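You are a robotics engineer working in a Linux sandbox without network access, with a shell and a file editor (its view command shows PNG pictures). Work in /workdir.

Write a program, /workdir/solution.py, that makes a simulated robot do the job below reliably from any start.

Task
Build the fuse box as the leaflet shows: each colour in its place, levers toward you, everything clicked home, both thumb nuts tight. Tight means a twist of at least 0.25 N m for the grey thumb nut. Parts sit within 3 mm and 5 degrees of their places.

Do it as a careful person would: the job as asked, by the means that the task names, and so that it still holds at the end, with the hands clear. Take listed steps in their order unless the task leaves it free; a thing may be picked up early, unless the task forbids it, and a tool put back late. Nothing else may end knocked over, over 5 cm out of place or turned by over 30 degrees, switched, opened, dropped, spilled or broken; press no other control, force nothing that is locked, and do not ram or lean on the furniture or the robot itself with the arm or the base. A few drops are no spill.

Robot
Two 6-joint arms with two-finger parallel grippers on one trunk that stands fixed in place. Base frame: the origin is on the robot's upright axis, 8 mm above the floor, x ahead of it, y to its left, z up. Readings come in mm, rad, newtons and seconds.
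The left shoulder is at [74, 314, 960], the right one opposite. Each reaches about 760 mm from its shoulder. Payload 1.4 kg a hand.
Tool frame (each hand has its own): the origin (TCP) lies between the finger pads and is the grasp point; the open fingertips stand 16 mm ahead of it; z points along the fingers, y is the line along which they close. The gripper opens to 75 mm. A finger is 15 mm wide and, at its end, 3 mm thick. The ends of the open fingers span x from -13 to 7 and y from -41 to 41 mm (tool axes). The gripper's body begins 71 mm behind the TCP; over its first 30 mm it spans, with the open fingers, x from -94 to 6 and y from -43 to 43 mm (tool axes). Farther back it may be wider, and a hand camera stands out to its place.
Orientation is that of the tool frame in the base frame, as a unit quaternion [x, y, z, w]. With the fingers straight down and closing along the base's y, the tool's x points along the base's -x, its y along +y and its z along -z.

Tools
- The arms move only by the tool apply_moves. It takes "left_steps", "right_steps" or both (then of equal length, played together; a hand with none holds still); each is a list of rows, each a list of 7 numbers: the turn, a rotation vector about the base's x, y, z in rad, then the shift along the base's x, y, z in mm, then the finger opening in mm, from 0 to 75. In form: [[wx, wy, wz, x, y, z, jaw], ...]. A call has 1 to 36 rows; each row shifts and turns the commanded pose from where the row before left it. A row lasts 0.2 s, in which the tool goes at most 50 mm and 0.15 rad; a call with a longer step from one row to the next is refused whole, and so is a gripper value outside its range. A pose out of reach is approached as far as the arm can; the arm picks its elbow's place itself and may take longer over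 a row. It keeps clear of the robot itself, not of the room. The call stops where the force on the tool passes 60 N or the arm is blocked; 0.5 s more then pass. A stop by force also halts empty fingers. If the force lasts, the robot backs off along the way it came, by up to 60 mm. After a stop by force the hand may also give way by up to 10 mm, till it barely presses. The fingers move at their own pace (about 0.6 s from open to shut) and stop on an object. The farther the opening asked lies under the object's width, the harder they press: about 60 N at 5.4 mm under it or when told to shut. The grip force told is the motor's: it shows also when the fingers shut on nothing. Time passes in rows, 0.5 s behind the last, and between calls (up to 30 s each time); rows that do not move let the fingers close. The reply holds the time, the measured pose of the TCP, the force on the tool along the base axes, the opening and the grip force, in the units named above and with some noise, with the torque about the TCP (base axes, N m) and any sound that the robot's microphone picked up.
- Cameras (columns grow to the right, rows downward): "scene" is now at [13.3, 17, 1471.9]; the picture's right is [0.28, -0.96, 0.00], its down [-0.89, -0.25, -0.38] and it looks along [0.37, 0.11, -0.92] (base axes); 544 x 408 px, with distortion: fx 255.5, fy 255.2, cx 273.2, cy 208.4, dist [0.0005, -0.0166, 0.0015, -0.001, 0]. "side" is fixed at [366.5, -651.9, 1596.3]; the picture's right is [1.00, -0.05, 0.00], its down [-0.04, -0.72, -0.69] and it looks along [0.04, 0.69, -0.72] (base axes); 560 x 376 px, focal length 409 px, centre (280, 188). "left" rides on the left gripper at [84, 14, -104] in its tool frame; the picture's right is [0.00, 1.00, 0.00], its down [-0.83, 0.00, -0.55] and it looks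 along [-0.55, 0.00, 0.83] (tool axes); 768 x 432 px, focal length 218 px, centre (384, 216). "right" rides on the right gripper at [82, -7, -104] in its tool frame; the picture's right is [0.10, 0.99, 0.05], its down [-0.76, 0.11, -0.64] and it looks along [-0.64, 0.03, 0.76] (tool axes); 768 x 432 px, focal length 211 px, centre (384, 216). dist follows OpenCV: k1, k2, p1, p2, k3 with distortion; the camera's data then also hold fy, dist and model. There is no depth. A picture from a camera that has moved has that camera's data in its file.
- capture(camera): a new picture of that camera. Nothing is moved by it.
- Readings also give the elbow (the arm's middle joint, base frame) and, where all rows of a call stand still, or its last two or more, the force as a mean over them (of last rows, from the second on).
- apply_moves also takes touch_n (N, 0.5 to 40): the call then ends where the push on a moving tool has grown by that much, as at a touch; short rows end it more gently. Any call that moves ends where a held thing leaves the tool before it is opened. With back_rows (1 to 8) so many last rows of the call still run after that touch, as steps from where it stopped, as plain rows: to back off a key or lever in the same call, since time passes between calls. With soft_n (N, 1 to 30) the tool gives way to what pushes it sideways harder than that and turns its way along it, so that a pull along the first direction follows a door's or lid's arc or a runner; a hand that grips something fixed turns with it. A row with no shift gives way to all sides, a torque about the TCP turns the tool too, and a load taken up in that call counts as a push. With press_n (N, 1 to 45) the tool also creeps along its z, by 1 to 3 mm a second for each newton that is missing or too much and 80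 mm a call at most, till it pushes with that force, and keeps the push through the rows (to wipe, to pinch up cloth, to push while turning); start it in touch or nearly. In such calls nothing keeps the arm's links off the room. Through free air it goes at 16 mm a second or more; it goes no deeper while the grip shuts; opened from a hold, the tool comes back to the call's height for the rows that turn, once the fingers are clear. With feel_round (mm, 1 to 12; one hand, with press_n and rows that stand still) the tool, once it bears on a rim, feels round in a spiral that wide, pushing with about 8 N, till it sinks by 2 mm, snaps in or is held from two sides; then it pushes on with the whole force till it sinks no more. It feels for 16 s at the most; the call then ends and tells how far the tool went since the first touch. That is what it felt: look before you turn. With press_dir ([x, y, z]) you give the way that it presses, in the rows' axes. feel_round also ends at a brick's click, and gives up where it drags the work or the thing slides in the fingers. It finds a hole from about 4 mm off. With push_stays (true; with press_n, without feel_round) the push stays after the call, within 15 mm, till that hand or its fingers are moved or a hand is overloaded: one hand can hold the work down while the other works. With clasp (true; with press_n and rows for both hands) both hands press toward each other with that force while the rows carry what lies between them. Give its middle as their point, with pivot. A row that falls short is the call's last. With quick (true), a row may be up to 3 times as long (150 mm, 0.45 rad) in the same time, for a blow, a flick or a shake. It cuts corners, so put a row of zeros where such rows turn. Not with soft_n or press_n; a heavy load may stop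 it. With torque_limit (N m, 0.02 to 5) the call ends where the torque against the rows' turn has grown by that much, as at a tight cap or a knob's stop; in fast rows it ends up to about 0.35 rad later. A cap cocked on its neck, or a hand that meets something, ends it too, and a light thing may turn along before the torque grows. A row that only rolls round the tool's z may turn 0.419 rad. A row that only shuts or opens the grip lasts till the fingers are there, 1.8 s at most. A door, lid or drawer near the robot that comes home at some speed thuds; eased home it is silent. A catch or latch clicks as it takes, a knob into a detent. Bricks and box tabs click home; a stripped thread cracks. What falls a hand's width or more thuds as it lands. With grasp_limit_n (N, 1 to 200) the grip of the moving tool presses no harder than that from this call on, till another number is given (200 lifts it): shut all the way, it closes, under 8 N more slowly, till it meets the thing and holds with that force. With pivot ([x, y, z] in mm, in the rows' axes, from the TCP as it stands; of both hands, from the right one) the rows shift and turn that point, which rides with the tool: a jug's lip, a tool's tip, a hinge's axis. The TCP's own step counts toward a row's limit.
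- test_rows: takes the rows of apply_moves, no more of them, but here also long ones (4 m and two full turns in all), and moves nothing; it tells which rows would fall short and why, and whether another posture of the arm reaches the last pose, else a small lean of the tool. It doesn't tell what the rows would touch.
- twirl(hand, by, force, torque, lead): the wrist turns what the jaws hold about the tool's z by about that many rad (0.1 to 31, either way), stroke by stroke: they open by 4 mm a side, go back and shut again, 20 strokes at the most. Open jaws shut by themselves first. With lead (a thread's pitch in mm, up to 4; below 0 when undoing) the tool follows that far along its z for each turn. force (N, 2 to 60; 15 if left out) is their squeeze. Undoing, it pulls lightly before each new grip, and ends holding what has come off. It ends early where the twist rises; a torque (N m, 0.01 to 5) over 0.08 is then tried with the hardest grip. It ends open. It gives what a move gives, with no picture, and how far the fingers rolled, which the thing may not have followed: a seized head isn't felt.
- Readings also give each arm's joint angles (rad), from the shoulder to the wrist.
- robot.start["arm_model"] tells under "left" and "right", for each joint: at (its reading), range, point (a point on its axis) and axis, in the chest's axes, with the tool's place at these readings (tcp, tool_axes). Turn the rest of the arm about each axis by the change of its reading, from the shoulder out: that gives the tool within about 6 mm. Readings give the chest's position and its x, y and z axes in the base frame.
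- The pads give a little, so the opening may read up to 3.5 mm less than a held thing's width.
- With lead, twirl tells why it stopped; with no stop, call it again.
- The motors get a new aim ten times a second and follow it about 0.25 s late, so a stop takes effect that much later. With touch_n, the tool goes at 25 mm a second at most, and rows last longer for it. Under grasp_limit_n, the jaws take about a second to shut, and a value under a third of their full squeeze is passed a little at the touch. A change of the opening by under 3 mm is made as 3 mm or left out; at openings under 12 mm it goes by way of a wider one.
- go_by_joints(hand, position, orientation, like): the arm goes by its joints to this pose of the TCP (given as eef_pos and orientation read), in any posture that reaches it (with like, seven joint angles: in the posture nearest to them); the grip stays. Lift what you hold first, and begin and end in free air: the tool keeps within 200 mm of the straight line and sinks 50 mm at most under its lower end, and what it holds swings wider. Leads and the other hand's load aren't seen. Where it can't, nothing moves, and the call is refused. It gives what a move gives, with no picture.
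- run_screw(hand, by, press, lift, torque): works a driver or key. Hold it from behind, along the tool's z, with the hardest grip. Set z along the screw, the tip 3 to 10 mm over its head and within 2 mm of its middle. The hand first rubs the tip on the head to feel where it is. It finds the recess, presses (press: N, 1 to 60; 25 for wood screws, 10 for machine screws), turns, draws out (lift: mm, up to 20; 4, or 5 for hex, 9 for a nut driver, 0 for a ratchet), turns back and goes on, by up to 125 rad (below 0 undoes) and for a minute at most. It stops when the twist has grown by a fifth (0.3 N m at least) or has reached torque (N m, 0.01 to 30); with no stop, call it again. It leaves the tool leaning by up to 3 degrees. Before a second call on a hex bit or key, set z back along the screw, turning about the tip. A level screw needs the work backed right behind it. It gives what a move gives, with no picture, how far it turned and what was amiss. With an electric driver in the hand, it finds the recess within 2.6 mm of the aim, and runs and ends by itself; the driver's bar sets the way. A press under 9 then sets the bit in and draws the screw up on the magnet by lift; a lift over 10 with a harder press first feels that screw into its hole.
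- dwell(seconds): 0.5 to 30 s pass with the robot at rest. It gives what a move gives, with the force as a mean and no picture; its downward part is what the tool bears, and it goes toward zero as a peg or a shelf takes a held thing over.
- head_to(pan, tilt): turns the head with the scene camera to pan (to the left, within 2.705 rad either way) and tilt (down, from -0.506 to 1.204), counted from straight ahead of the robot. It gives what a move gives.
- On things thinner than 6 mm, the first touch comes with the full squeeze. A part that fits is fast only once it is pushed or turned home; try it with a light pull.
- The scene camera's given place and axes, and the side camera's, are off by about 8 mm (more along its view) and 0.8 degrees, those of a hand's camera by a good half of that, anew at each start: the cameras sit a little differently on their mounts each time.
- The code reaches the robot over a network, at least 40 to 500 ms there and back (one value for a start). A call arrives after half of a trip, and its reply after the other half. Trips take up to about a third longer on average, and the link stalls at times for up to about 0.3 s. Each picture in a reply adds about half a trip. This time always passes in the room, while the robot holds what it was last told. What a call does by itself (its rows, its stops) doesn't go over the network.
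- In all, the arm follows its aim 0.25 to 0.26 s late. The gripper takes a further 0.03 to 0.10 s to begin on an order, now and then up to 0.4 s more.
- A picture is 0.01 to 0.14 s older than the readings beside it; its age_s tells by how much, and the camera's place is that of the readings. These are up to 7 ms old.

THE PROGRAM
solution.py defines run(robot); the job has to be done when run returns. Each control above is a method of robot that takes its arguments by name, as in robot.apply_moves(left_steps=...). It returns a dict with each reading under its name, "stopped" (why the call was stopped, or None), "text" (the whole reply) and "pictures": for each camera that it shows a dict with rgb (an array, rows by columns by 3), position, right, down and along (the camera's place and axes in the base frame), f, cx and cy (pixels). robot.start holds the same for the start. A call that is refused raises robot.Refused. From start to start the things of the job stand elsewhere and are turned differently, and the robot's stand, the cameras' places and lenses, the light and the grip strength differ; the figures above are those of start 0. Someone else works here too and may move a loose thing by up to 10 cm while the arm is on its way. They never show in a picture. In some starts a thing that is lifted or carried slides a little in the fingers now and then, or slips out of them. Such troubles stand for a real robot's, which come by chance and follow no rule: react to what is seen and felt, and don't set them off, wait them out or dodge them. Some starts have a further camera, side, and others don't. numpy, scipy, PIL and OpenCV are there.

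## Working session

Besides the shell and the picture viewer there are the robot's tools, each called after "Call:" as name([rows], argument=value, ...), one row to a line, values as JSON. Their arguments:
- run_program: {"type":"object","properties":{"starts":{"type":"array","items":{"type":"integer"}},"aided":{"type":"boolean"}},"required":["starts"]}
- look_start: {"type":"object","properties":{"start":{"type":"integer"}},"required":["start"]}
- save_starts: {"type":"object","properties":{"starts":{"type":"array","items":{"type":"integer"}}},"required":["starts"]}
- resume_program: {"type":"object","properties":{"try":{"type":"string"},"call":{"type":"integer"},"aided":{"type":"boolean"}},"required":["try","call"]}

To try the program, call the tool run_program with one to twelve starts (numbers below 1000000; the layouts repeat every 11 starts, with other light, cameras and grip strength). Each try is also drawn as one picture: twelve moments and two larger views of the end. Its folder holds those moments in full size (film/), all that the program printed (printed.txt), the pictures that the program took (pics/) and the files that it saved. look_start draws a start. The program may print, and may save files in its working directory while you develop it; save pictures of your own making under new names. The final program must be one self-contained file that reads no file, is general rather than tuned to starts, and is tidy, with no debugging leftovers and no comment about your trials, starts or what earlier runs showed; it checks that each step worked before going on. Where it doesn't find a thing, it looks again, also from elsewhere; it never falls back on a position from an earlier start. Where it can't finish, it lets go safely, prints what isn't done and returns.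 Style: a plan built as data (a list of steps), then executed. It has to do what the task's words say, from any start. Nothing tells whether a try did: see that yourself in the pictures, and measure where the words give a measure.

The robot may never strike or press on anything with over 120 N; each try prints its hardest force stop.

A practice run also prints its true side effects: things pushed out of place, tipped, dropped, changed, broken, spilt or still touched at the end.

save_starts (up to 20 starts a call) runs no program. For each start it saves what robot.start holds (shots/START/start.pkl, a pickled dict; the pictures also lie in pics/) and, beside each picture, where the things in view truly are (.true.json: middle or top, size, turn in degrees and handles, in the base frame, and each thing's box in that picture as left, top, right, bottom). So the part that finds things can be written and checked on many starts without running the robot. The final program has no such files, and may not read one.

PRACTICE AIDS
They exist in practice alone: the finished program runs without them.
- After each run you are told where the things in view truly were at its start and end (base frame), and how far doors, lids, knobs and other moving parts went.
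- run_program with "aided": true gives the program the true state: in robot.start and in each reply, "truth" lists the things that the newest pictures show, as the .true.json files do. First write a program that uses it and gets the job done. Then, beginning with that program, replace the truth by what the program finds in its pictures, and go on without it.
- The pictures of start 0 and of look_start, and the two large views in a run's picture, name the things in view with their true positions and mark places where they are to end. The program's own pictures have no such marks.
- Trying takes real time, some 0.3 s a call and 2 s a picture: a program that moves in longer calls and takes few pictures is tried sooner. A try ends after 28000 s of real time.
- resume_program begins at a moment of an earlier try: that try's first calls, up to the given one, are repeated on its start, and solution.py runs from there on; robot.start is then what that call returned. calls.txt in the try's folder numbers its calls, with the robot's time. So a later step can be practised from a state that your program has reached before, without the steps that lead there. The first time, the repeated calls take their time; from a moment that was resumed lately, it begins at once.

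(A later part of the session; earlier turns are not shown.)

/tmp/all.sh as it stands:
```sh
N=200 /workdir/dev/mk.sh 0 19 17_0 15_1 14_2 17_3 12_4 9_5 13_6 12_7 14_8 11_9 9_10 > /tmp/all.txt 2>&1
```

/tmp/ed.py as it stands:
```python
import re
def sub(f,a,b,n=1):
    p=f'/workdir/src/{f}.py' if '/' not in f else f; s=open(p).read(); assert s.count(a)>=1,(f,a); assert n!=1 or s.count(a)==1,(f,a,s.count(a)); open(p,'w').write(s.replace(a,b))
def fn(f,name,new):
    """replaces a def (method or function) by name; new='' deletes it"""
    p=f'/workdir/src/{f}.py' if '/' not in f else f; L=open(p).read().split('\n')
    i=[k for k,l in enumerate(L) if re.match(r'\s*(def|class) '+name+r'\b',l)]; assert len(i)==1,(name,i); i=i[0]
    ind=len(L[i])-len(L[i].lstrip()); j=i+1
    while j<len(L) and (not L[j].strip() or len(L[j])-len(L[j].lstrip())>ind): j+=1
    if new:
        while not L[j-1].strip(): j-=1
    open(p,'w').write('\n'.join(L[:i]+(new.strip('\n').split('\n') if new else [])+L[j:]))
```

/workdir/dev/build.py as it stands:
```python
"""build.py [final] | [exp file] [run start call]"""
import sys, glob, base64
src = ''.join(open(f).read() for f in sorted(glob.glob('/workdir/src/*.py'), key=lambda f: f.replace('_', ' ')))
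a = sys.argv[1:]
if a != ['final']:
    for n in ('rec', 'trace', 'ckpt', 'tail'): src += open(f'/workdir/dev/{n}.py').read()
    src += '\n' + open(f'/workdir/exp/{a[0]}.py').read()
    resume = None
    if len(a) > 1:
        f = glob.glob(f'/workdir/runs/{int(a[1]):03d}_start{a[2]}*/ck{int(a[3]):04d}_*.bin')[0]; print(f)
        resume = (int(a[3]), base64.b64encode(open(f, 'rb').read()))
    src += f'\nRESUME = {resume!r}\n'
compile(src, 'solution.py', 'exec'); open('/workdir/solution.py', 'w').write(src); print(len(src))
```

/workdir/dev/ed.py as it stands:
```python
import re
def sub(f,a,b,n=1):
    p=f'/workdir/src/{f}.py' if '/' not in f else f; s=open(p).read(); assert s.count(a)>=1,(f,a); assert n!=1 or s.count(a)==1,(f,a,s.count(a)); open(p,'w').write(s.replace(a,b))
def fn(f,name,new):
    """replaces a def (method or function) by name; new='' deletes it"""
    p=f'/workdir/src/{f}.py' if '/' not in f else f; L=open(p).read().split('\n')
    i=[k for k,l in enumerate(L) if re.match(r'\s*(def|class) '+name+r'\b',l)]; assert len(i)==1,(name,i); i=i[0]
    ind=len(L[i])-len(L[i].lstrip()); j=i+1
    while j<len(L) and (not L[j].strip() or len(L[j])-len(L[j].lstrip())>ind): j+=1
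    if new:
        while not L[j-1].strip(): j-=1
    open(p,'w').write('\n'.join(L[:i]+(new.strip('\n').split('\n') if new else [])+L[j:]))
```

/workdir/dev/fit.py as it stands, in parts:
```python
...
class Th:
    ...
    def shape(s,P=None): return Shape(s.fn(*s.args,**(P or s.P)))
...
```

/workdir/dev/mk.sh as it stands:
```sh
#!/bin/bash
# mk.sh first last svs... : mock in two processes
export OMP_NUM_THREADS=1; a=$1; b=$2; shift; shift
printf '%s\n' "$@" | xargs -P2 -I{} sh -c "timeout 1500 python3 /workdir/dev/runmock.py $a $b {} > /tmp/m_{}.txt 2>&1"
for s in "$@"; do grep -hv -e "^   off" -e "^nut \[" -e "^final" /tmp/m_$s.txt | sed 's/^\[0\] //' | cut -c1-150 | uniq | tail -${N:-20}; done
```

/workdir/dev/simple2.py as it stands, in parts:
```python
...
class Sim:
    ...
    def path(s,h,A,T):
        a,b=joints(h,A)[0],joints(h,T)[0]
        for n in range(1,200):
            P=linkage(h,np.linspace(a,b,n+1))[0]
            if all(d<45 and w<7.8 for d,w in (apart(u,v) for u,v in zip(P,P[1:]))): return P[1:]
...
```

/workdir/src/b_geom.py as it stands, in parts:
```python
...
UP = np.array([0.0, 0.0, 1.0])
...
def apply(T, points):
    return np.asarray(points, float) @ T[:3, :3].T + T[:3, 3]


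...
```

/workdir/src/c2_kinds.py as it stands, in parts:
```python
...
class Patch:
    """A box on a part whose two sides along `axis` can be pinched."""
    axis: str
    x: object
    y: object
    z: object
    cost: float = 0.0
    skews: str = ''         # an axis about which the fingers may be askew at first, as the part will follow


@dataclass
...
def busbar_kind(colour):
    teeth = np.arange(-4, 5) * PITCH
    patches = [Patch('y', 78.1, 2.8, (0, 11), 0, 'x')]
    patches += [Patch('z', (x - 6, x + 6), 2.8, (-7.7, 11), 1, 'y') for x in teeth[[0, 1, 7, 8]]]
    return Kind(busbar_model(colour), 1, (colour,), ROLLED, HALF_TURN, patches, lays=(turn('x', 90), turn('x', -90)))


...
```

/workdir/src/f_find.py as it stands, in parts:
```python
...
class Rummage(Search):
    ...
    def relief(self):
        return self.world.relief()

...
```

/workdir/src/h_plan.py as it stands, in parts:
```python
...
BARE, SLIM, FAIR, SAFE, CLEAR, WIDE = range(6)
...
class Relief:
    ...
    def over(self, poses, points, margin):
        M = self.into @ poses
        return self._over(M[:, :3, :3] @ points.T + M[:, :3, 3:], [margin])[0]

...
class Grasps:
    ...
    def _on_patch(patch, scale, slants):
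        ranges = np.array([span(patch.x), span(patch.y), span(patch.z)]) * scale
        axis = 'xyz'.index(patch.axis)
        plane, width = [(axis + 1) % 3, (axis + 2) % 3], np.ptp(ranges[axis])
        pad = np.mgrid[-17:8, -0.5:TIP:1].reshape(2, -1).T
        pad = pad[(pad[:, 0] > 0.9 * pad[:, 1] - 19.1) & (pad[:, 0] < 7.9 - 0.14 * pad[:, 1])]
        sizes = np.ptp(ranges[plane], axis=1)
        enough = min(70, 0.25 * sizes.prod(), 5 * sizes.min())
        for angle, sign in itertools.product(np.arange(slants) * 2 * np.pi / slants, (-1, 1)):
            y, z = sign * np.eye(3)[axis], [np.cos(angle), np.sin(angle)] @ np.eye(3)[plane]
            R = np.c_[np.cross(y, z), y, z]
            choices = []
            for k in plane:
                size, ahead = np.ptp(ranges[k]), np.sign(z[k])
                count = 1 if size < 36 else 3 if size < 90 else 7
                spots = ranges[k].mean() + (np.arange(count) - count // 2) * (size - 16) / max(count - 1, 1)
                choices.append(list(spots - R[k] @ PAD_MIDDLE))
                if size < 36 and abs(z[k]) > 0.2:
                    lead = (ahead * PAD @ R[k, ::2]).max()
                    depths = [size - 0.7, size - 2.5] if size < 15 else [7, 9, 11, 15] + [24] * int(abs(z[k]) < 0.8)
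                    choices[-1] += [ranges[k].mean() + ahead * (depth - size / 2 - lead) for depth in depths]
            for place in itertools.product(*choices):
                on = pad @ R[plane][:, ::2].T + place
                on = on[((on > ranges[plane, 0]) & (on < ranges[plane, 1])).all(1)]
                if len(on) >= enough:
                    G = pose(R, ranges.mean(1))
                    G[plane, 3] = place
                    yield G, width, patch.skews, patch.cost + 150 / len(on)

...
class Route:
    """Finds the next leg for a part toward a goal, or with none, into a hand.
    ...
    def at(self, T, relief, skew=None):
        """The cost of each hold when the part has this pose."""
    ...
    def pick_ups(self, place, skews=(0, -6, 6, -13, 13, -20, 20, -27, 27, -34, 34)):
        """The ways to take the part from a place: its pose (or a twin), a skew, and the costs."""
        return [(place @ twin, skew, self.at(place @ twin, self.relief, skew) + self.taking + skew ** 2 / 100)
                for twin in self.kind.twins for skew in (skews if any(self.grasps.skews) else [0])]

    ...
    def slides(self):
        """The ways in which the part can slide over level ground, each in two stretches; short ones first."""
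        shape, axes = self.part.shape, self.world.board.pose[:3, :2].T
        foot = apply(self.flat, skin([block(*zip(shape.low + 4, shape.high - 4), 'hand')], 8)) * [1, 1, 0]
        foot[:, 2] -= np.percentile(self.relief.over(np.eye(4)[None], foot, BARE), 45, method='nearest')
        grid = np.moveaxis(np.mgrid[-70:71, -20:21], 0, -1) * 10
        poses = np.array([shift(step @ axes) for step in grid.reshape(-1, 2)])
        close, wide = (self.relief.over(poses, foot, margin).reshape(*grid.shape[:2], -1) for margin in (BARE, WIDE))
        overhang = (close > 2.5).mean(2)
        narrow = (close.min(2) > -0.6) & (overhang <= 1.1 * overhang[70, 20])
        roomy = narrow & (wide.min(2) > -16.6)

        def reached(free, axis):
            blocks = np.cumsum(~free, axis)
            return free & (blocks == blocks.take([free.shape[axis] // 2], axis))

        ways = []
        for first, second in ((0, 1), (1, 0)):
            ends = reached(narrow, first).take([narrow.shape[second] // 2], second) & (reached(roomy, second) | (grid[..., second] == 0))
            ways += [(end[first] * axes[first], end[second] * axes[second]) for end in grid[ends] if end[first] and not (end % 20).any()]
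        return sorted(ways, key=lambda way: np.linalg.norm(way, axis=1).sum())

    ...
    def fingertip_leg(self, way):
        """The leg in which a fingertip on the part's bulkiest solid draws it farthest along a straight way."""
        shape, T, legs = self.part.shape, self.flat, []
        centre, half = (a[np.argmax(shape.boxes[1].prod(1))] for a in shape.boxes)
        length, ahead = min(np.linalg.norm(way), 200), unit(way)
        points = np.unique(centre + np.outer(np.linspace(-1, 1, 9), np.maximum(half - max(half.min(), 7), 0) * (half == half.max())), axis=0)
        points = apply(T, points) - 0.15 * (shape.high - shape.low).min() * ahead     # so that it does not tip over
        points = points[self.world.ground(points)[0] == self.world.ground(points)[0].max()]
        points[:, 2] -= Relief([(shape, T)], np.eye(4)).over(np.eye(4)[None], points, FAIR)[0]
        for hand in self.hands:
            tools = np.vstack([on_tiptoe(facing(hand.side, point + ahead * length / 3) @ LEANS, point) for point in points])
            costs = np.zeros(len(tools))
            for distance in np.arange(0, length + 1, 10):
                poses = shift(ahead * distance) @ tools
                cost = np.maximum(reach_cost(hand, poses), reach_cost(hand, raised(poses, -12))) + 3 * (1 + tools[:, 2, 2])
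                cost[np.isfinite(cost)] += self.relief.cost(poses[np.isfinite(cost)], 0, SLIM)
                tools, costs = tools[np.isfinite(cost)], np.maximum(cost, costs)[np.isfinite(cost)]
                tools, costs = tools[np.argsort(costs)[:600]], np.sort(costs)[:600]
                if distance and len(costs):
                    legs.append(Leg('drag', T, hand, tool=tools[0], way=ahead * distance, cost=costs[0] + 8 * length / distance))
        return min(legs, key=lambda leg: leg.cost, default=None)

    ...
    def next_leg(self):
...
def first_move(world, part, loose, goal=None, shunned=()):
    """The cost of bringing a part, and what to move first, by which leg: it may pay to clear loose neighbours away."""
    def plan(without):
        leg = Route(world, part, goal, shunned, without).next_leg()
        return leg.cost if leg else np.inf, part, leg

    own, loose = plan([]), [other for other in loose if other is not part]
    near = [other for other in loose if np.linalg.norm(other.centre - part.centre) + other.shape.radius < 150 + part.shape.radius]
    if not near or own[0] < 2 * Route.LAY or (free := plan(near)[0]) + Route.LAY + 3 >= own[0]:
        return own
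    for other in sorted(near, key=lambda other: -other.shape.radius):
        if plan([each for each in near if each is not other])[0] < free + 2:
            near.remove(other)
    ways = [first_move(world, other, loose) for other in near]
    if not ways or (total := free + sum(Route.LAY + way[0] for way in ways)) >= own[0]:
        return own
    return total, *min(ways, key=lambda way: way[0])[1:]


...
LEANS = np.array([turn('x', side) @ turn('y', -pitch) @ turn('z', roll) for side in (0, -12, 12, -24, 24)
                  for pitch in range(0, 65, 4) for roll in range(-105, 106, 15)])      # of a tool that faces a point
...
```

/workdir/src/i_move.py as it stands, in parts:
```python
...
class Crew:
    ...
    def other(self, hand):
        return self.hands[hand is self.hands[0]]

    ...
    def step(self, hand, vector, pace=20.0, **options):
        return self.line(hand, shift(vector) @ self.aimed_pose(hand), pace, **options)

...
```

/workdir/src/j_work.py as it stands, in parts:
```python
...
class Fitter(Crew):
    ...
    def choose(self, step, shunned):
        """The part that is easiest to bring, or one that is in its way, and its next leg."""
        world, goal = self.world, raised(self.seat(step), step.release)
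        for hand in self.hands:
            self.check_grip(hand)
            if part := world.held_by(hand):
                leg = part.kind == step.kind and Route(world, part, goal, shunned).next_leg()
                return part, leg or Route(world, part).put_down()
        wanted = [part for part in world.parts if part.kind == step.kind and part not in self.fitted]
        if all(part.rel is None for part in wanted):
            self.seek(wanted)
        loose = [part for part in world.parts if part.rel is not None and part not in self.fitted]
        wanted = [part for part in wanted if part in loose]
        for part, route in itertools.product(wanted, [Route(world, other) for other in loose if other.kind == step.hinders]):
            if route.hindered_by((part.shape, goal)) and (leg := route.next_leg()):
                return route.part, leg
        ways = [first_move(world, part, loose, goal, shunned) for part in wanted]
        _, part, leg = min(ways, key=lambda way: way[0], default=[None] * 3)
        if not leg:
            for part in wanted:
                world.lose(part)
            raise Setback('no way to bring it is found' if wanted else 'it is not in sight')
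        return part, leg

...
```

```bash
cd /workdir; chmod +x /tmp/all.sh; rm /tmp/m_*.txt; (/tmp/all.sh &) ; sleep 200; for f in /tmp/m_*.txt; do echo $f; cat $f | grep -v '^   off' | cut -c5-120 | grep -v -e 'fit c' -e '^\[' -e '^l \[' | awk '{c=$0; sub(/.* c/,"",c); if (/drag|lay|hand_over|Error|calls|: / || c+0>7) print}' | head -40; done
```

```text
/tmp/m_14_2.txt
grommet pick c7.7 r at[0,0,8] yy z[0.0,0.0,-1.0] sk0 lean4
grommet lay c0.0 [310.0,0.0]
grommet pick c8.2 r at[0,0,8] yy z[0.0,0.0,-1.0] sk0 lean1
grommet lay c0.0 [310.0,0.0]
switch pick c14.0 l at[15,0,55] yy z[-0.9,0.0,0.4] sk0 lean23
switch lay c0.0 [285.0,-54.0]
blue busbar pick c30.9 l at[53,-4,2] yz z[0.0,1.0,0.0] sk0 lean0
blue busbar lay c0.0 [312.0,-80.0]
blue busbar pick c20.4 r at[71,-4,2] yz z[0.0,1.0,0.0] sk0 lean0
blue busbar hand_over c0.0 l at[0,0,9] yy z[0.3,0.0,-1.0] sk0.0 lean49
cover pick c16.7 r at[-116,6,54] yx z[0.0,-0.5,-0.9] sk0 lean30
cover lay c0.0 [330.0,-220.0]
/tmp/m_15_1.txt
grommet pick c10.2 r at[-10,0,15] yy z[0.7,0.0,-0.7] sk0 lean45
grommet lay c0.0 [310.0,0.0]
met: no way to bring it is found
met: it is not in sight
met: it is not in sight
met: it is not in sight
met: it is not in sight
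met: it is not in sight
met: it is not in sight
met: it is not in sight
met: it is not in sight
switch pick c13.6 l at[-16,0,57] yy z[0.9,0.0,0.5] sk0 lean30
switch lay c0.0 [284.0,256.0]
/tmp/m_17_0.txt
grommet pick c7.8 r at[0,0,8] yy z[0.0,0.0,-1.0] sk0 lean1
grommet lay c0.0 [350.0,0.0]
grommet pick c8.5 r at[0,0,8] yy z[-0.3,0.0,-1.0] sk0 lean14
grommet lay c0.0 [350.0,0.0]
earth bar pick c19.3 r at[-40,-3,8] yz z[-0.3,1.0,0.0] sk0 lean15
earth bar hand_over c0.0 l at[15,0,9] yy z[0.3,0.0,-1.0] sk0.0 lean56
switch pick c12.9 l at[11,0,65] yy z[-0.9,0.0,-0.4] sk0 lean23
switch lay c0.0 [310.0,200.0]
blue busbar pick c34.8 l at[52,-5,2] yz z[0.3,1.0,0.0] sk13 lean15
blue busbar lay c0.0 [312.0,0.0]
blue busbar pick c20.6 r at[70,-4,2] yz z[0.0,1.0,0.0] sk0 lean0
blue busbar hand_over c0.0 l at[0,0,9] yy z[0.3,0.0,-1.0] sk0.0 lean49
nut pick c7.6 l at[-5,0,14] yy z[0.3,0.0,-0.9] sk0 lean20
nut lay c3.2 [290.0,219.0]
cover pick c16.5 r at[-114,-29,53] yx z[0.0,-0.7,-0.7] sk0 lean45
cover lay c0.0 [310.0,0.0]
strip pick c9.2 r at[0,0,8] yy z[0.3,0.0,-1.0] sk0 lean15
strip lay c0.0 [310.0,0.0]
t 17_0 calls 800 pics 335 time 121
```

```bash
cd /workdir; cat > dev/ms.sh <<'EOF'
#!/bin/sh
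for s in "$@"; do echo "== $s"; grep -v -e '^   off' -e 'fit c' -e '^nut \[' -e '^final' /tmp/m_$s.txt | sed 's/^\[0\] //' | uniq | awk '{c=$0; sub(/.* c/,"",c); if (/drag|hand_over|Error|calls|FAIL|: / || (c+0>7 && !/grommet pick c[78]/)) print}' | cut -c1-100 | head -${N:-30}; done
EOF
chmod +x dev/ms.sh; ./q "
sys.argv=['x']; exec(open('dev/runmock.py').read())
F,M=mockup('15_1',0); W=F.world
for p in W.parts:
    if p.kind=='grommet':
        print(fmt(inv(W.board.pose)@p.pose), p.centre)
        R=Route(W,p,raised(F.seat(PLAN[1]),8)); print(min(c.min() for *_,c in R.pick_ups(R.flat if R.flat is not None else p.pose)), R.flat is not None)
        R=Route(W,p,raised(F.seat(PLAN[1]),8),(),W.parts); print(min(c.min() for *_,c in R.pick_ups(R.flat if R.flat is not None else p.pose)), R.next_leg() and R.next_leg().cost)
        print([(o.kind,round(np.linalg.norm(o.centre-p.centre)),round(o.shape.radius)) for o in W.parts if np.linalg.norm(o.centre-p.centre)<200])
sheet([topview(F)],1,'a')
"
```

```text
[414.3, 14.2, -4.4] [-0.2, 0.5, -35.7] [ 537.03  -187.061  745.567]
1.9213335236490017 False
0.8445377294676117 8.171284191518055
[('cover', 158, 155), ('strip', 169, 99), ('grommet', 0, 20)]
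[-246.2, -298.5, -5.4] [89.7, -8.4, -8.4] [116.575 416.717 736.34 ]
inf True
inf None
[('grommet', 0, 20)]
```

View /workdir/v/a.png

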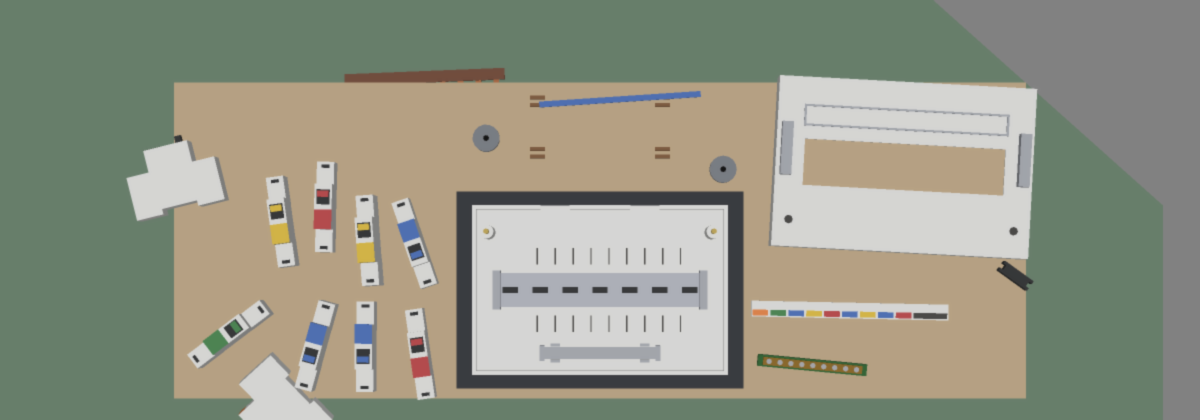

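```bash
cd /workdir; sleep 570; ls /tmp/m_*; dev/ms.sh 15_1 14_2 17_3 12_4 9_5 13_6
```

```text
/tmp/m_11_9.txt
/tmp/m_12_4.txt
/tmp/m_12_7.txt
/tmp/m_13_6.txt
/tmp/m_14_2.txt
/tmp/m_14_8.txt
/tmp/m_15_1.txt
/tmp/m_17_0.txt
/tmp/m_17_3.txt
/tmp/m_9_10.txt
/tmp/m_9_5.txt
== 15_1
grommet pick c10.2 r at[-10,0,15] yy z[0.7,0.0,-0.7] sk0 lean45
grommet: no way to bring it is found
grommet: it is not in sight
FAILED grommet
switch pick c13.6 l at[-16,0,57] yy z[0.9,0.0,0.5] sk0 lean30
orange pick c12.0 l at[4,0,55] yy z[-1.0,0.0,-0.0] sk0 lean11
brown busbar: no way to bring it is found
brown busbar pick c11.5 l at[72,0,10] yy z[0.3,0.0,-1.0] sk20 lean14
brown busbar: the brown busbar is not where it was
brown busbar: no way to bring it is found
brown busbar pick c11.7 l at[-72,0,10] yy z[-0.3,0.0,-1.0] sk-20 lean14
brown busbar: the brown busbar is not where it was
FAILED brown busbar
cover pick c16.7 l at[117,-12,54] yx z[0.0,-0.7,-0.7] sk0 lean45
strip pick c7.1 l at[-60,0,12] yy z[-0.5,0.0,-0.9] sk0 lean30
start 15_1 calls 897 pics 495 time 292
== 14_2
switch pick c14.0 l at[15,0,55] yy z[-0.9,0.0,0.4] sk0 lean23
blue busbar pick c30.9 l at[53,-4,2] yz z[0.0,1.0,0.0] sk0 lean0
blue busbar pick c20.4 r at[71,-4,2] yz z[0.0,1.0,0.0] sk0 lean0
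blue busbar hand_over c0.0 l at[0,0,9] yy z[0.3,0.0,-1.0] sk0.0 lean49
cover pick c16.7 r at[-116,6,54] yx z[0.0,-0.5,-0.9] sk0 lean30
strip pick c9.0 r at[0,0,7] yy z[0.0,0.0,-1.0] sk0 lean0
start 14_2 calls 759 pics 319 time 112
== 17_3
earth bar pick c20.4 r at[26,0,7] yz z[0.0,1.0,0.0] sk0 lean0
earth bar hand_over c0.0 l at[-29,0,10] yy z[0.3,0.0,-1.0] sk0.0 lean49
switch pick c16.4 l at[17,0,58] yy z[-0.6,0.0,0.8] sk0 lean53
red pick c10.9 l at[0,0,50] yx z[0.0,-0.5,-0.9] sk0 lean30
yellow pick c9.9 l at[0,0,52] yy z[0.0,0.0,-1.0] sk0 lean1
blue pick c9.7 l at[0,0,52] yy z[0.0,0.0,-1.0] sk0 lean1
red pick c11.1 l at[0,13,50] yx z[0.0,0.5,-0.9] sk0 lean30
yellow pick c9.6 l at[0,0,52] yy z[0.3,0.0,-1.0] sk0 lean16
blue pick c9.5 l at[0,0,52] yy z[-0.3,0.0,-1.0] sk0 lean15
green pick c11.1 l at[-1,0,52] yy z[0.7,0.0,-0.7] sk0 lean45
orange pick c10.1 l at[0,0,50] yx z[0.0,-0.5,-0.9] sk0 lean30
blue busbar: no way to bring it is found
FAILED blue busbar
nut pick c7.9 l at[-5,0,11] yy z[0.7,0.0,-0.7] sk0 lean48
cover pick c24.4 r at[111,-12,52] yx z[0.0,-0.7,-0.7] sk0 lean45
cover hand_over c0.0 l at[-111,-12,51] yx z[0.0,0.5,-0.9] sk0.0 lean59
nut pick c14.2 l at[3,0,11] yy z[-0.7,0.0,-0.7] sk0 lean44
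start 17_3 calls 939 pics 392 time 165
== 12_4
switch pick c14.4 l at[0,-44,21] yz z[-0.9,0.4,0.0] sk0 lean23
blue pick c10.1 l at[0,0,52] yy z[-0.3,0.0,-1.0] sk0 lean15
yellow pick c9.6 l at[0,0,52] yy z[-0.3,0.0,-1.0] sk0 lean15
blue pick c10.1 l at[0,13,51] yx z[0.0,-0.3,-1.0] sk0 lean15
green pick c9.5 l at[0,0,52] yy z[0.0,0.0,-1.0] sk0 lean0
orange pick c10.7 l at[0,0,57] yy z[-0.9,0.0,-0.5] sk0 lean30
brown busbar pick c10.6 l at[0,0,10] yy z[-0.7,0.0,-0.7] sk-20 lean45
blue busbar pick c16.8 l at[46,0,10] yy z[-0.7,0.0,-0.7] sk-27 lean45
cover pick c21.0 r at[112,5,53] yx z[0.0,-0.7,-0.7] sk0 lean45
nut drag c30.9 l from[-134.0,189.0,6.0] by[20.0,0.0,0.0] at[1.0,-5.0,19.0] lean38
nut drag c30.5 l from[-114.0,189.0,6.0] by[-0.0,-60.0,0.0] at[1.0,5.0,18.0] lean32
cover pick c7.2 l at[112,-29,53] yx z[0.0,0.7,-0.7] sk0 lean45
start 12_4 calls 893 pics 352 time 138
== 9_5
grommet: it is not in sight
FAILED grommet
switch pick c9.7 l at[0,0,51] yy z[-0.7,0.0,-0.7] sk0 lean45
yellow pick c8.0 l at[8,0,60] yy z[0.7,0.0,-0.7] sk0 lean45
red pick c10.4 l at[0,0,50] yx z[0.0,-0.5,-0.9] sk0 lean30
yellow pick c9.4 l at[0,0,51] yy z[0.0,0.0,-1.0] sk0 lean0
blue pick c9.9 l at[0,0,51] yy z[-0.3,0.0,-1.0] sk0 lean15
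green pick c10.2 l at[0,-13,50] yx z[0.0,0.3,-1.0] sk0 lean15
orange pick c10.1 l at[0,0,50] yx z[0.0,-0.5,-0.9] sk0 lean30
brown busbar drag c25.4 r from[-57.0,157.0,-0.0] by[80.0,-0.0,0.0] at[66.0,4.0,3.0] lean24
brown busbar pick c35.6 r at[67,7,2] yz z[-0.5,-0.9,0.0] sk-20 lean30
brown busbar hand_over c0.0 l at[0,0,10] yy z[-0.5,0.0,-0.9] sk0.0 lean35
blue busbar drag c24.9 r from[-17.0,225.0,-8.0] by[-140.0,0.0,0.0] at[33.0,5.0,4.0] lean49
blue busbar drag c22.5 l from[-157.0,225.0,-8.0] by[-200.0,0.0,0.0] at[-62.0,7.0,4.0] lean52
blue busbar drag c19.2 l from[-357.0,225.0,-8.0] by[-140.0,0.0,0.0] at[70.0,5.0,4.0] lean49
blue busbar drag c16.9 l from[-497.0,225.0,-8.0] by[0.0,-200.0,0.0] at[67.0,5.0,3.0] lean49
blue busbar pick c21.5 l at[-67,-4,2] yz z[0.0,1.0,0.0] sk0 lean0
blue busbar hand_over c0.0 r at[0,0,10] yy z[-0.3,0.0,-1.0] sk0.0 lean69
cover pick c16.7 r at[109,-12,50] yx z[0.0,-0.3,-1.0] sk0 lean15
nut pick c15.4 l at[0,0,18] yy z[0.7,0.0,-0.7] sk0 lean48
start 9_5 calls 992 pics 504 time 294
== 13_6
grommet pick c10.2 r at[0,0,8] yy z[0.0,0.0,-1.0] sk0 lean4
grommet pick c9.3 r at[0,0,19] yx z[0.0,0.7,-0.7] sk0 lean46
switch pick c9.5 l at[0,0,55] yy z[-0.8,0.0,-0.6] sk0 lean38
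blue pick c10.3 l at[0,0,55] yy z[-0.3,0.0,-1.0] sk0 lean15
green pick c10.0 l at[0,0,55] yy z[-0.3,0.0,-1.0] sk0 lean16
orange pick c10.6 l at[0,0,55] yy z[-0.9,0.0,-0.5] sk0 lean30
blue busbar pick c11.0 l at[-48,0,10] yy z[0.3,0.0,-1.0] sk20 lean15
cover pick c24.7 r at[118,6,55] yx z[0.0,-0.7,-0.7] sk0 lean45
cover hand_over c0.0 l at[-118,-12,51] yx z[0.0,-0.0,-1.0] sk0.0 lean34
start 13_6 calls 792 pics 324 time 111
```

```bash
cd /workdir; sleep 100; dev/ms.sh 12_7 14_8 11_9 9_10 | grep -e == -e busbar -e nut -e switch -e ': ' -e calls -e drag; ./q "
sys.argv=['x']; exec(open('dev/runmock.py').read())
for sv,i,k in (('15_1',13,'brown busbar'),('17_3',14,'blue busbar')):
    F,M=mockup(sv,i); W=F.world; p=[p for p in W.parts if p.kind==k][0]
    print(sv,fmt(inv(W.board.pose)@p.pose), p.centre, fmt(W.board.pose))
    R=Route(W,p,F.seat(PLAN[i])); print(R.flat is not None, min(c.min() for *_,c in R.pick_ups(R.flat if R.flat is not None else p.pose)))
    if R.flat is not None:
        S=R.slides(); E=np.array([sum(w)@W.board.pose[:3,:2] for w in S]).round(); print(len(S), E.min(0) if len(S) else '', E.max(0) if len(S) else '')
        for d in ([200,0,0],[-200,0,0],[0,-100,0]):
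            l=R.fingertip_leg(W.board.pose[:3,:3]@d); print(d, l and (np.linalg.norm(l.way),l.cost,l.hand.side))
sheet([topview(F)],1,'a')
"
```

```text
== 12_7
switch pick c10.8 l at[10,0,57] yy z[-0.9,0.0,-0.5] sk0 lean30
blue busbar drag c26.1 l from[129.0,223.0,-8.0] by[-150.0,-0.0,0.0] at[62.0,6.0,3.0] lean52
blue busbar drag c23.7 l from[-21.0,223.0,-8.0] by[-200.0,-0.0,0.0] at[69.0,4.0,7.0] lean38
blue busbar drag c20.4 l from[-221.0,223.0,-8.0] by[-200.0,-0.0,0.0] at[-32.0,4.0,7.0] lean34
blue busbar drag c17.1 l from[-421.0,223.0,-8.0] by[-80.0,-0.0,0.0] at[-46.0,5.0,8.0] lean32
blue busbar drag c15.7 l from[-501.0,223.0,-8.0] by[-0.0,-140.0,0.0] at[-72.0,5.0,10.0] lean32
blue busbar pick c25.4 l at[67,-4,2] yz z[0.0,1.0,0.0] sk0 lean0
blue busbar hand_over c0.0 r at[-22,0,8] yy z[0.3,0.0,-1.0] sk0.0 lean42
start 12_7 calls 743 pics 318 time 151
== 14_8
start 14_8 calls 669 pics 276 time 98
== 11_9
switch pick c21.3 l at[15,0,55] yy z[-0.9,0.0,0.5] sk0 lean30
switch pick c9.0 r at[2,0,52] yy z[-0.7,0.0,-0.7] sk0 lean45
brown busbar pick c33.5 l at[51,-8,2] yz z[-0.7,0.7,0.0] sk-6 lean45
brown busbar hand_over c0.0 r at[-68,0,10] yy z[0.7,0.0,-0.7] sk0.0 lean64
blue busbar drag c25.9 l from[43.0,207.0,-8.0] by[-200.0,0.0,0.0] at[73.0,5.0,8.0] lean30
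blue busbar drag c22.5 l from[-157.0,207.0,-8.0] by[-200.0,0.0,0.0] at[-18.0,4.0,7.0] lean28
blue busbar drag c19.2 l from[-357.0,207.0,-8.0] by[-140.0,-0.0,0.0] at[-72.0,4.0,7.0] lean38
blue busbar drag c16.9 l from[-497.0,207.0,-8.0] by[0.0,-120.0,0.0] at[-72.0,5.0,11.0] lean36
blue busbar pick c33.0 l at[51,-5,2] yz z[-0.3,1.0,0.0] sk0 lean15
blue busbar pick c20.8 r at[51,-4,2] yz z[0.0,1.0,0.0] sk0 lean0
blue busbar hand_over c0.0 l at[0,0,9] yy z[0.3,0.0,-1.0] sk0.0 lean49
start 11_9 calls 775 pics 341 time 150
== 9_10
switch pick c13.2 l at[11,-33,22] yz z[-0.9,0.4,0.0] sk0 lean23
blue busbar pick c16.0 l at[48,0,10] yy z[-0.3,0.0,-1.0] sk-27 lean15
start 9_10 calls 745 pics 304 time 100
15_1 [-175.5, 208.1, -8.2] [-90.0, -1.8, 1.8] [637.935 426.236 733.465] [458.2, 220.0, 741.7] [0.0, 0.0, -81.0]
True inf
1 [-0. 20.] [-0. 20.]
[200, 0, 0] (np.float64(140.0), np.float64(14.31964317013232), 'left')
[-200, 0, 0] (np.float64(200.0), np.float64(8.69153253671275), 'left')
[0, -100, 0] None
17_3 [17.9, 158.0, -0.0] [90.0, 1.5, 1.5] [ 657.649 -114.824  745.427] [504.7, -77.6, 745.4] [-0.0, -0.0, -97.1]
True inf
8 [-120.    0.] [40.  0.]
[200, 0, 0] (np.float64(119.99999999999999), np.float64(16.14188220840202), 'right')
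[-200, 0, 0] (np.float64(130.0), np.float64(15.405291710679855), 'right')
[0, -100, 0] (np.float64(49.99999999999999), np.float64(18.695739648561755), 'right')
```

View /workdir/v/a.png

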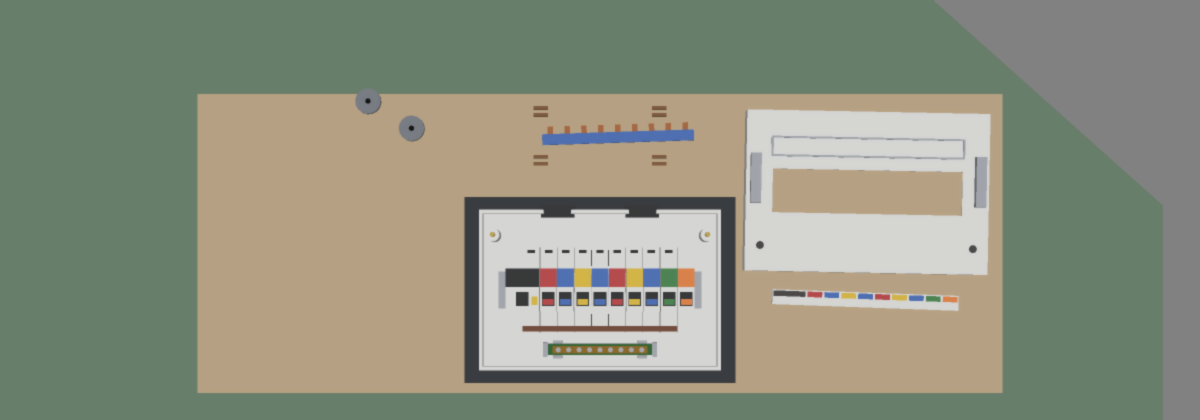

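```bash
cd /workdir; cat > /tmp/e4.py <<'EOF'
import sys; sys.path.insert(0,'/workdir/dev')
from ed import *
J='j_work'; H='h_plan'; K='c2_kinds'
sub(H,"other.shape.radius < 150 + part.shape.radius]","other.shape.radius < 150 + 2.5 * part.shape.radius]")
sub(H,"""        foot[:, 2] -= np.percentile(self.relief.over(np.eye(4)[None], foot, BARE), 45, method='nearest')
""","""        under = -self.relief.over(np.eye(4)[None], foot, BARE)[0]
        foot[:, 2] = np.percentile(under, 45, method='nearest')
        foot = foot[under < foot[:, 2] + 0.6]       # it may slide along what it lies against
""")
sub(K,"""as the part will follow
""","""as the part will follow
    fussy: float = 0.0      # the cost of coming at it diagonally
""")
sub(K,"(-7.7, 11), 1, 'y')","(-7.7, 11), 1, 'y', 8)")
sub(H,"patch.cost + 150 / len(on)","patch.cost + patch.fussy * np.sin(2 * angle) ** 2 + 150 / len(on)")
sub(H,"""        return [(place @ twin, skew, self.at(place @ twin, self.relief, skew) + self.taking + skew ** 2 / 100)
""","""        rates = np.where(self.grasps.skews == 'y', 0.025, 0.01)
        return [(place @ twin, skew, self.at(place @ twin, self.relief, skew) + self.taking + rates * skew ** 2)
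""")
sub(J,"[Route(world, other) for other in loose if other.kind == step.hinders]):","shut_in):")
sub(J,"""        for part, route in itertools.product(wanted, shut_in):""","""        shut_in = [Route(world, other, without=wanted) for other in loose if other.kind == step.hinders]
        for part, route in itertools.product(wanted, shut_in):""")
sub(J,"""(leg := route.next_leg()):
                return route.part, leg""","""(leg := Route(world, route.part).next_leg()):
                return route.part, leg""")
EOF
python3 /tmp/e4.py; N=0 dev/mk.sh 13 15 15_1 17_3 9_5 11_9 17_0 14_2 12_7; dev/ms.sh 15_1 17_3 9_5 11_9 17_0 14_2
```

```text
== 15_1
brown busbar drag c25.7 l from[-176.0,210.0,-8.0] by[-200.0,0.0,0.0] at[56.0,-4.0,8.0] lean32
brown busbar drag c22.4 l from[-376.0,210.0,-8.0] by[-160.0,0.0,0.0] at[68.0,-5.0,7.0] lean40
brown busbar drag c19.7 l from[-536.0,210.0,-8.0] by[0.0,-200.0,0.0] at[76.0,-6.0,11.0] lean44
brown busbar pick c30.6 l at[-71,6,2] yz z[0.3,-1.0,0.0] sk0 lean15
brown busbar hand_over c0.0 r at[48,0,12] yy z[-0.7,0.0,-0.7] sk0.0 lean68
start 15_1 calls 75 pics 40 time 30
== 17_3
nut pick c8.0 l at[-5,0,11] yy z[0.7,0.0,-0.7] sk0 lean48
blue busbar drag c20.3 r from[18.0,156.0,0.0] by[-130.0,0.0,0.0] at[30.0,6.0,7.0] lean39
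blue busbar drag c18.0 l from[-112.0,156.0,0.0] by[-120.0,0.0,0.0] at[-63.0,5.0,3.0] lean36
blue busbar drag c16.0 l from[-232.0,156.0,-0.0] by[0.0,-140.0,0.0] at[-74.0,5.0,1.0] lean36
blue busbar pick c23.0 l at[-68,4,2] yz z[-0.0,-1.0,0.0] sk0 lean0
blue busbar hand_over c0.0 r at[23,0,7] yy z[0.0,0.0,-1.0] sk0.0 lean66
start 17_3 calls 109 pics 52 time 41
== 9_5
brown busbar drag c19.7 l from[-57.0,157.0,-0.0] by[-200.0,0.0,0.0] at[-62.0,6.0,3.0] lean38
brown busbar drag c15.7 l from[-257.0,157.0,0.0] by[0.0,-140.0,0.0] at[-73.0,5.0,1.0] lean32
brown busbar pick c20.9 l at[-67,4,2] yz z[-0.0,-1.0,0.0] sk0 lean0
brown busbar hand_over c0.0 r at[0,0,7] yy z[0.0,0.0,-1.0] sk0.0 lean66
blue busbar drag c24.9 r from[-17.0,225.0,-8.0] by[-140.0,-0.0,0.0] at[33.0,5.0,4.0] lean49
blue busbar drag c22.5 l from[-157.0,225.0,-8.0] by[-200.0,-0.0,0.0] at[-67.0,5.0,4.0] lean53
blue busbar drag c19.2 l from[-357.0,225.0,-8.0] by[-140.0,-0.0,0.0] at[70.0,5.0,4.0] lean49
blue busbar drag c16.9 l from[-497.0,225.0,-8.0] by[-0.0,-200.0,0.0] at[67.0,5.0,3.0] lean49
blue busbar pick c21.1 l at[-67,-4,2] yz z[0.0,1.0,0.0] sk0 lean0
blue busbar hand_over c0.0 r at[0,0,9] yy z[-0.3,0.0,-1.0] sk0.0 lean69
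start 9_5 calls 123 pics 62 time 89
== 11_9
brown busbar pick c36.8 l at[51,-5,2] yz z[-0.3,1.0,0.0] sk-6 lean15
brown busbar pick c20.7 r at[51,-4,2] yz z[0.0,1.0,0.0] sk0 lean0
brown busbar hand_over c0.0 l at[0,0,9] yy z[0.3,0.0,-1.0] sk0.0 lean49
blue busbar drag c26.1 l from[43.0,207.0,-8.0] by[-200.0,-0.0,0.0] at[51.0,4.0,7.0] lean28
blue busbar drag c22.7 l from[-157.0,207.0,-8.0] by[-200.0,-0.0,0.0] at[-18.0,4.0,7.0] lean28
blue busbar drag c19.4 l from[-357.0,207.0,-8.0] by[-140.0,-0.0,0.0] at[-72.0,4.0,7.0] lean38
blue busbar drag c17.1 l from[-497.0,207.0,-8.0] by[-0.0,-200.0,0.0] at[-72.0,5.0,11.0] lean36
blue busbar pick c31.3 l at[68,-4,2] yz z[0.0,1.0,0.0] sk0 lean0
blue busbar pick c20.5 r at[68,-4,2] yz z[0.0,1.0,0.0] sk0 lean0
blue busbar hand_over c0.0 l at[0,0,9] yy z[0.3,0.0,-1.0] sk0.0 lean49
start 11_9 calls 132 pics 62 time 60
== 17_0
blue busbar drag c15.3 l from[-130.0,157.0,-0.0] by[-60.0,0.0,0.0] at[19.0,3.0,3.0] lean16
blue busbar drag c14.2 l from[-190.0,157.0,0.0] by[0.0,-40.0,0.0] at[53.0,3.0,2.0] lean16
blue busbar pick c31.2 l at[52,-4,2] yz z[0.0,1.0,0.0] sk0 lean0
blue busbar pick c20.6 r at[70,-4,2] yz z[0.0,1.0,0.0] sk0 lean0
blue busbar hand_over c0.0 l at[0,0,9] yy z[0.3,0.0,-1.0] sk0.0 lean49
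start 17_0 calls 106 pics 49 time 41
== 14_2
blue busbar pick c30.9 l at[53,-4,2] yz z[0.0,1.0,0.0] sk0 lean0
blue busbar pick c20.4 r at[71,-4,2] yz z[0.0,1.0,0.0] sk0 lean0
blue busbar hand_over c0.0 l at[0,0,9] yy z[0.3,0.0,-1.0] sk0.0 lean49
start 14_2 calls 68 pics 37 time 14
```

```bash
cd /workdir; cat > /tmp/e5.py <<'EOF'
import sys; sys.path.insert(0,'/workdir/dev')
from ed import *
J='j_work'; H='h_plan'; K='c2_kinds'
sub(H,"""            costs = np.zeros(len(tools))
""","""            costs = np.repeat(swerves, len(LEANS))
""")
sub(H,"""        for hand in self.hands:
            tools = np.vstack([on_tiptoe""","""        levers = points - apply(T, centre)
        swerves = abs(levers @ np.cross(UP, ahead)) / 12 + np.maximum(-levers @ ahead, 0) / 50
        for hand in self.hands:
            tools = np.vstack([on_tiptoe""")
EOF
python3 /tmp/e5.py; ./q "
sys.argv=['x']; exec(open('dev/runmock.py').read())
for sv,i,k,T in (('13_6',8,'red',shift(60,10,27)@turn('z',70)@turn('x',8)@turn('y',90)@shift(0,0,-35)),('13_6',17,'nut',shift(60,60,65.2)),('13_6',1,'grommet',shift(60,50,11)@turn('x',90))):
    F,M=mockup(sv,i); W=F.world; p=[p for p in W.parts if p.kind==k and p not in F.fitted][0]
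    t=min((t for t in M.things if t[0]==k),key=lambda t:apart(t[1],p.pose)[0]); t[1]=W.base.pose@T
    W.put(p,raised(t[1],60),W.board,spread(1,1)); W.lose(p); t0=time.time()
    F.seek([p]); print(k,time.time()-t0,p.rel is not None and fmt(inv(t[1])@p.pose))
    F.bring(PLAN[i])
" 2>&1 | grep -v -e '^nut \[' -e ^final | cut -c1-150 | tail -30
```

```text
red 17.816317558288574 [-0.0, -0.0, -0.0] [-0.0, 0.1, -0.0]
[0] red pick c20.6 r at[-7,0,57] yy z[0.9,0.0,0.5] sk0 lean31
[0] red lay c0.0 [326.0,-193.0]
[0] red pick c11.8 r at[0,0,55] yy z[0.9,0.0,-0.5] sk0 lean30
[0] red lay c0.0 [390.0,240.0]
[0] red pick c3.4 l at[2,0,65] yy z[0.3,0.0,-1.0] sk0 lean15
[0] red fit c0.0
   off [-0.1,0.3,0.0] [-0.2,-0.1,-0.2] sup 0.68 base [0.0,0.0,0.0] [0.0,0.0,-0.0]
nut 20.047425746917725 [0.0, -0.0, 0.1] [0.3, 0.0, -132.5]
[0] nut pick c2.7 l at[0,0,12] yy z[0.5,0.0,-0.9] sk0 lean28
[0] nut fit c0.0
   off [0.6,-0.1,7.1] [0.1,0.2,-0.1] sup 0.67 base [0.0,0.0,0.0] [0.0,-0.0,-0.0]
grommet 17.830097436904907 [0.0, -0.0, 16.7] [0.0, 180.0, 0.1]
[0] grommet pick c23.9 l at[0,-6,13] yx z[0.0,0.7,-0.7] sk0 lean45
[0] grommet lay c0.0 [290.0,200.0]
[0] grommet pick c6.2 l at[0,0,19] yx z[0.0,0.5,-0.9] sk0 lean30
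[0] grommet fit c0.0
   off [0.8,-0.0,-0.0] [-0.4,-0.0,0.0] sup 0.79 base [-0.0,-0.0,-0.0] [0.0,0.0,-0.0]
```

```bash
cd /workdir; ls -d runs/019* runs/018*; df -h /workdir | tail -1; free -m; cat dev/tail.py; cat dev/rec.py | head -70; mkdir -p bak/src_08; cp src/* bak/src_08/
```

```text
runs/018_start6
runs/019_start22
runs/019_start23
runs/019_start24
runs/019_start25
runs/019_start26
runs/019_start27
runs/019_start28
runs/019_start29
runs/019_start30
runs/019_start31
runs/019_start32
/dev/vda        252G  6.2G   76G   8% /
               total        used        free      shared  buff/cache   available
Mem:            3984         360        3491          13         373        3624
Swap:              0           0           0

def _hooks():
    look = Crew.look
    def look2(self, hand, *a, **k):
        v = look(self, hand, *a, **k); W = self.world
        self.robot.note(cam=v.pose, gain=hand.gain, palette=hand.palette, scale=W.scale, leaflet=W.leaflet_rel,
                        things=[(t.kind, t.pose, t.shown, t.support, getattr(t.parent, 'side', None)) for t in W.known()],
                        hands={h.side: (h.pose, h.width) for h in self.hands})
        return v
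    Crew.look = look2
    spot = Crew.spot
    def spot2(self, search, parts):
        import fcntl, os
        with suppress(OSError), open(f'/tmp/spot{os.getpid() % 2}.lock', 'w') as lock:
            if len(search.views) > 8: fcntl.flock(lock, fcntl.LOCK_EX)
            return spot(self, search, parts)
        return spot(self, search, parts)
    Crew.spot = spot2
    def wrap(name):
        f = getattr(Fitter, name)
        def g(self, *a, **k):
            open(f'ck{self.robot.n - 1:04d}_{name}.bin', 'wb').write(dump_state(self))
            return f(self, *a, **k)
        setattr(Fitter, name, g)
    for n in CHECKPOINTS:
        if hasattr(Fitter, n): wrap(n)
CHECKPOINTS = ('pick', 'lay', 'hand_over', 'fit', 'tighten', 'push_home', 'drag')
_hooks()
_run = run
import builtins
_R = [None]
def print(*a, **k):
    log(f'[{_R[0].n}] !!', *a)
def say(*a):
    log('##', *a); builtins.print(*a)
def run(robot):
    R = Rec(robot); t = _time.process_time(); _TR[0] = open('trace.txt', 'w'); _R[0] = R
    try:
        if RESUME:
            R.n = RESUME[0] + 1; F = load_state(base64.b64decode(RESUME[1]), R)
        else:
            F = Fitter(R); F.survey(); open(f'ck{R.n - 1:04d}_survey.bin', 'wb').write(dump_state(F))
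            log('missing', [p.kind for p in F.world.parts if p.rel is None], f'scale {F.world.scale:.3f}')
        experiment(F)
    except BaseException:
        say(traceback.format_exc()[-700:])
    say(f'calls {R.n} cpu {_time.process_time() - t:.0f}'); R.flush()
def layout(F):
    T=[t for e in F.robot.log for t in e['r'].get('truth',[]) if 'cover' in t['name']]
    C={0:(619,-78),1:(624,-45),3:(555,-375),6:(665,-181),8:(601,-93)}
    return min(C,key=lambda k:np.linalg.norm(np.array(T[0]['centre'][:2])-C[k]))

import pickle, time
class Rec:
    """dev only: records calls and replies in small files"""
    def __init__(s, robot):
        s._r = robot; s.start = robot.start; s.Refused = robot.Refused; s.log = []; s.n = 0; s.part = 0; s.size = 0; s.tag = ''
        s._add('start', {}, robot.start)
    def _add(s, name, kw, r):
        d = {k: v for k, v in r.items() if k != 'pictures'}; d['pictures'] = {}
        for c, p in (r.get('pictures') or {}).items():
            q = dict(p); q['rgb'] = cv2.imencode('.jpg', np.asarray(p['rgb'])[:, :, ::-1], [cv2.IMWRITE_JPEG_QUALITY, 96, cv2.IMWRITE_JPEG_SAMPLING_FACTOR, cv2.IMWRITE_JPEG_SAMPLING_FACTOR_444])[1]
            d['pictures'][c] = q; s.size += q['rgb'].size
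        s.log.append(dict(n=s.n, name=name, kw=kw, r=d, tag=s.tag)); s.n += 1; s.size += 3000
    def note(s, **kw):
        s.log[-1].update(kw)
    def flush(s):
        pickle.dump(s.log, open(f'log{s.part:02d}.pkl', 'wb')); s.part += 1; s.log = []; s.size = 0
    def __getattr__(s, name):
        def call(**kw):
            if s.size > 12e6: s.flush()
            r = getattr(s._r, name)(**kw); s._add(name, kw, r); return r
        return call
```

```bash
cd /workdir; for s in 22 26 30 32; do ls runs/019_start$s | head -5; tail -3 runs/019_start$s/printed.txt | cut -c1-300; tail -2 runs/019_start$s/trace.txt; done; grep -h "calls" runs/019_start*/printed.txt; du -sh runs
```

```text
pics
printed.txt
solution.py
trace.txt
pics
printed.txt
solution.py
trace.txt
pics
printed.txt
solution.py
trace.txt
pics
printed.txt
solution.py
trace.txt
calls 1382 cpu 300
calls 1987 cpu 334
calls 839 cpu 252
calls 1840 cpu 384
calls 1362 cpu 428
calls 1560 cpu 330
calls 1751 cpu 329
4.3G	runs
```

```bash
cd /workdir; for d in runs/018_start6 runs/017_start0 runs/017_start3 runs/019_start24 runs/019_start25 runs/019_start22; do echo $d $(ls $d/pics | wc -l) $(grep -h calls $d/printed.txt); ls -l --time-style=+%T -tr $d | awk 'NR==2||NR==3{print $6,$7} {a=$6" "$7} END{print a}' | tr '\n' ' '; echo; done; ls -d runs/017*|wc -l
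```

```text
runs/018_start6 312 calls 2114 cpu 54
00:00:00 film.png 00:00:00 calls.txt 12:51:01 film 
runs/017_start0 300 calls 433 cpu 108
00:00:00 film.png 00:00:00 calls.txt 10:46:48 film 
runs/017_start3 198 calls 326 cpu 90
00:00:00 film.png 00:00:00 calls.txt 10:44:52 film 
runs/019_start24 1136 calls 1987 cpu 334
00:00:00 film.png 00:00:00 calls.txt 15:24:00 film 
runs/019_start25 748 calls 839 cpu 252
00:00:00 film.png 00:00:00 calls.txt 14:25:20 film 
runs/019_start22 46
13:27:12 solution.py 13:27:12 printed.txt 13:28:11 pics 
5
```

```bash
cd /workdir; python3 dev/build.py all
```

```text
145998
```

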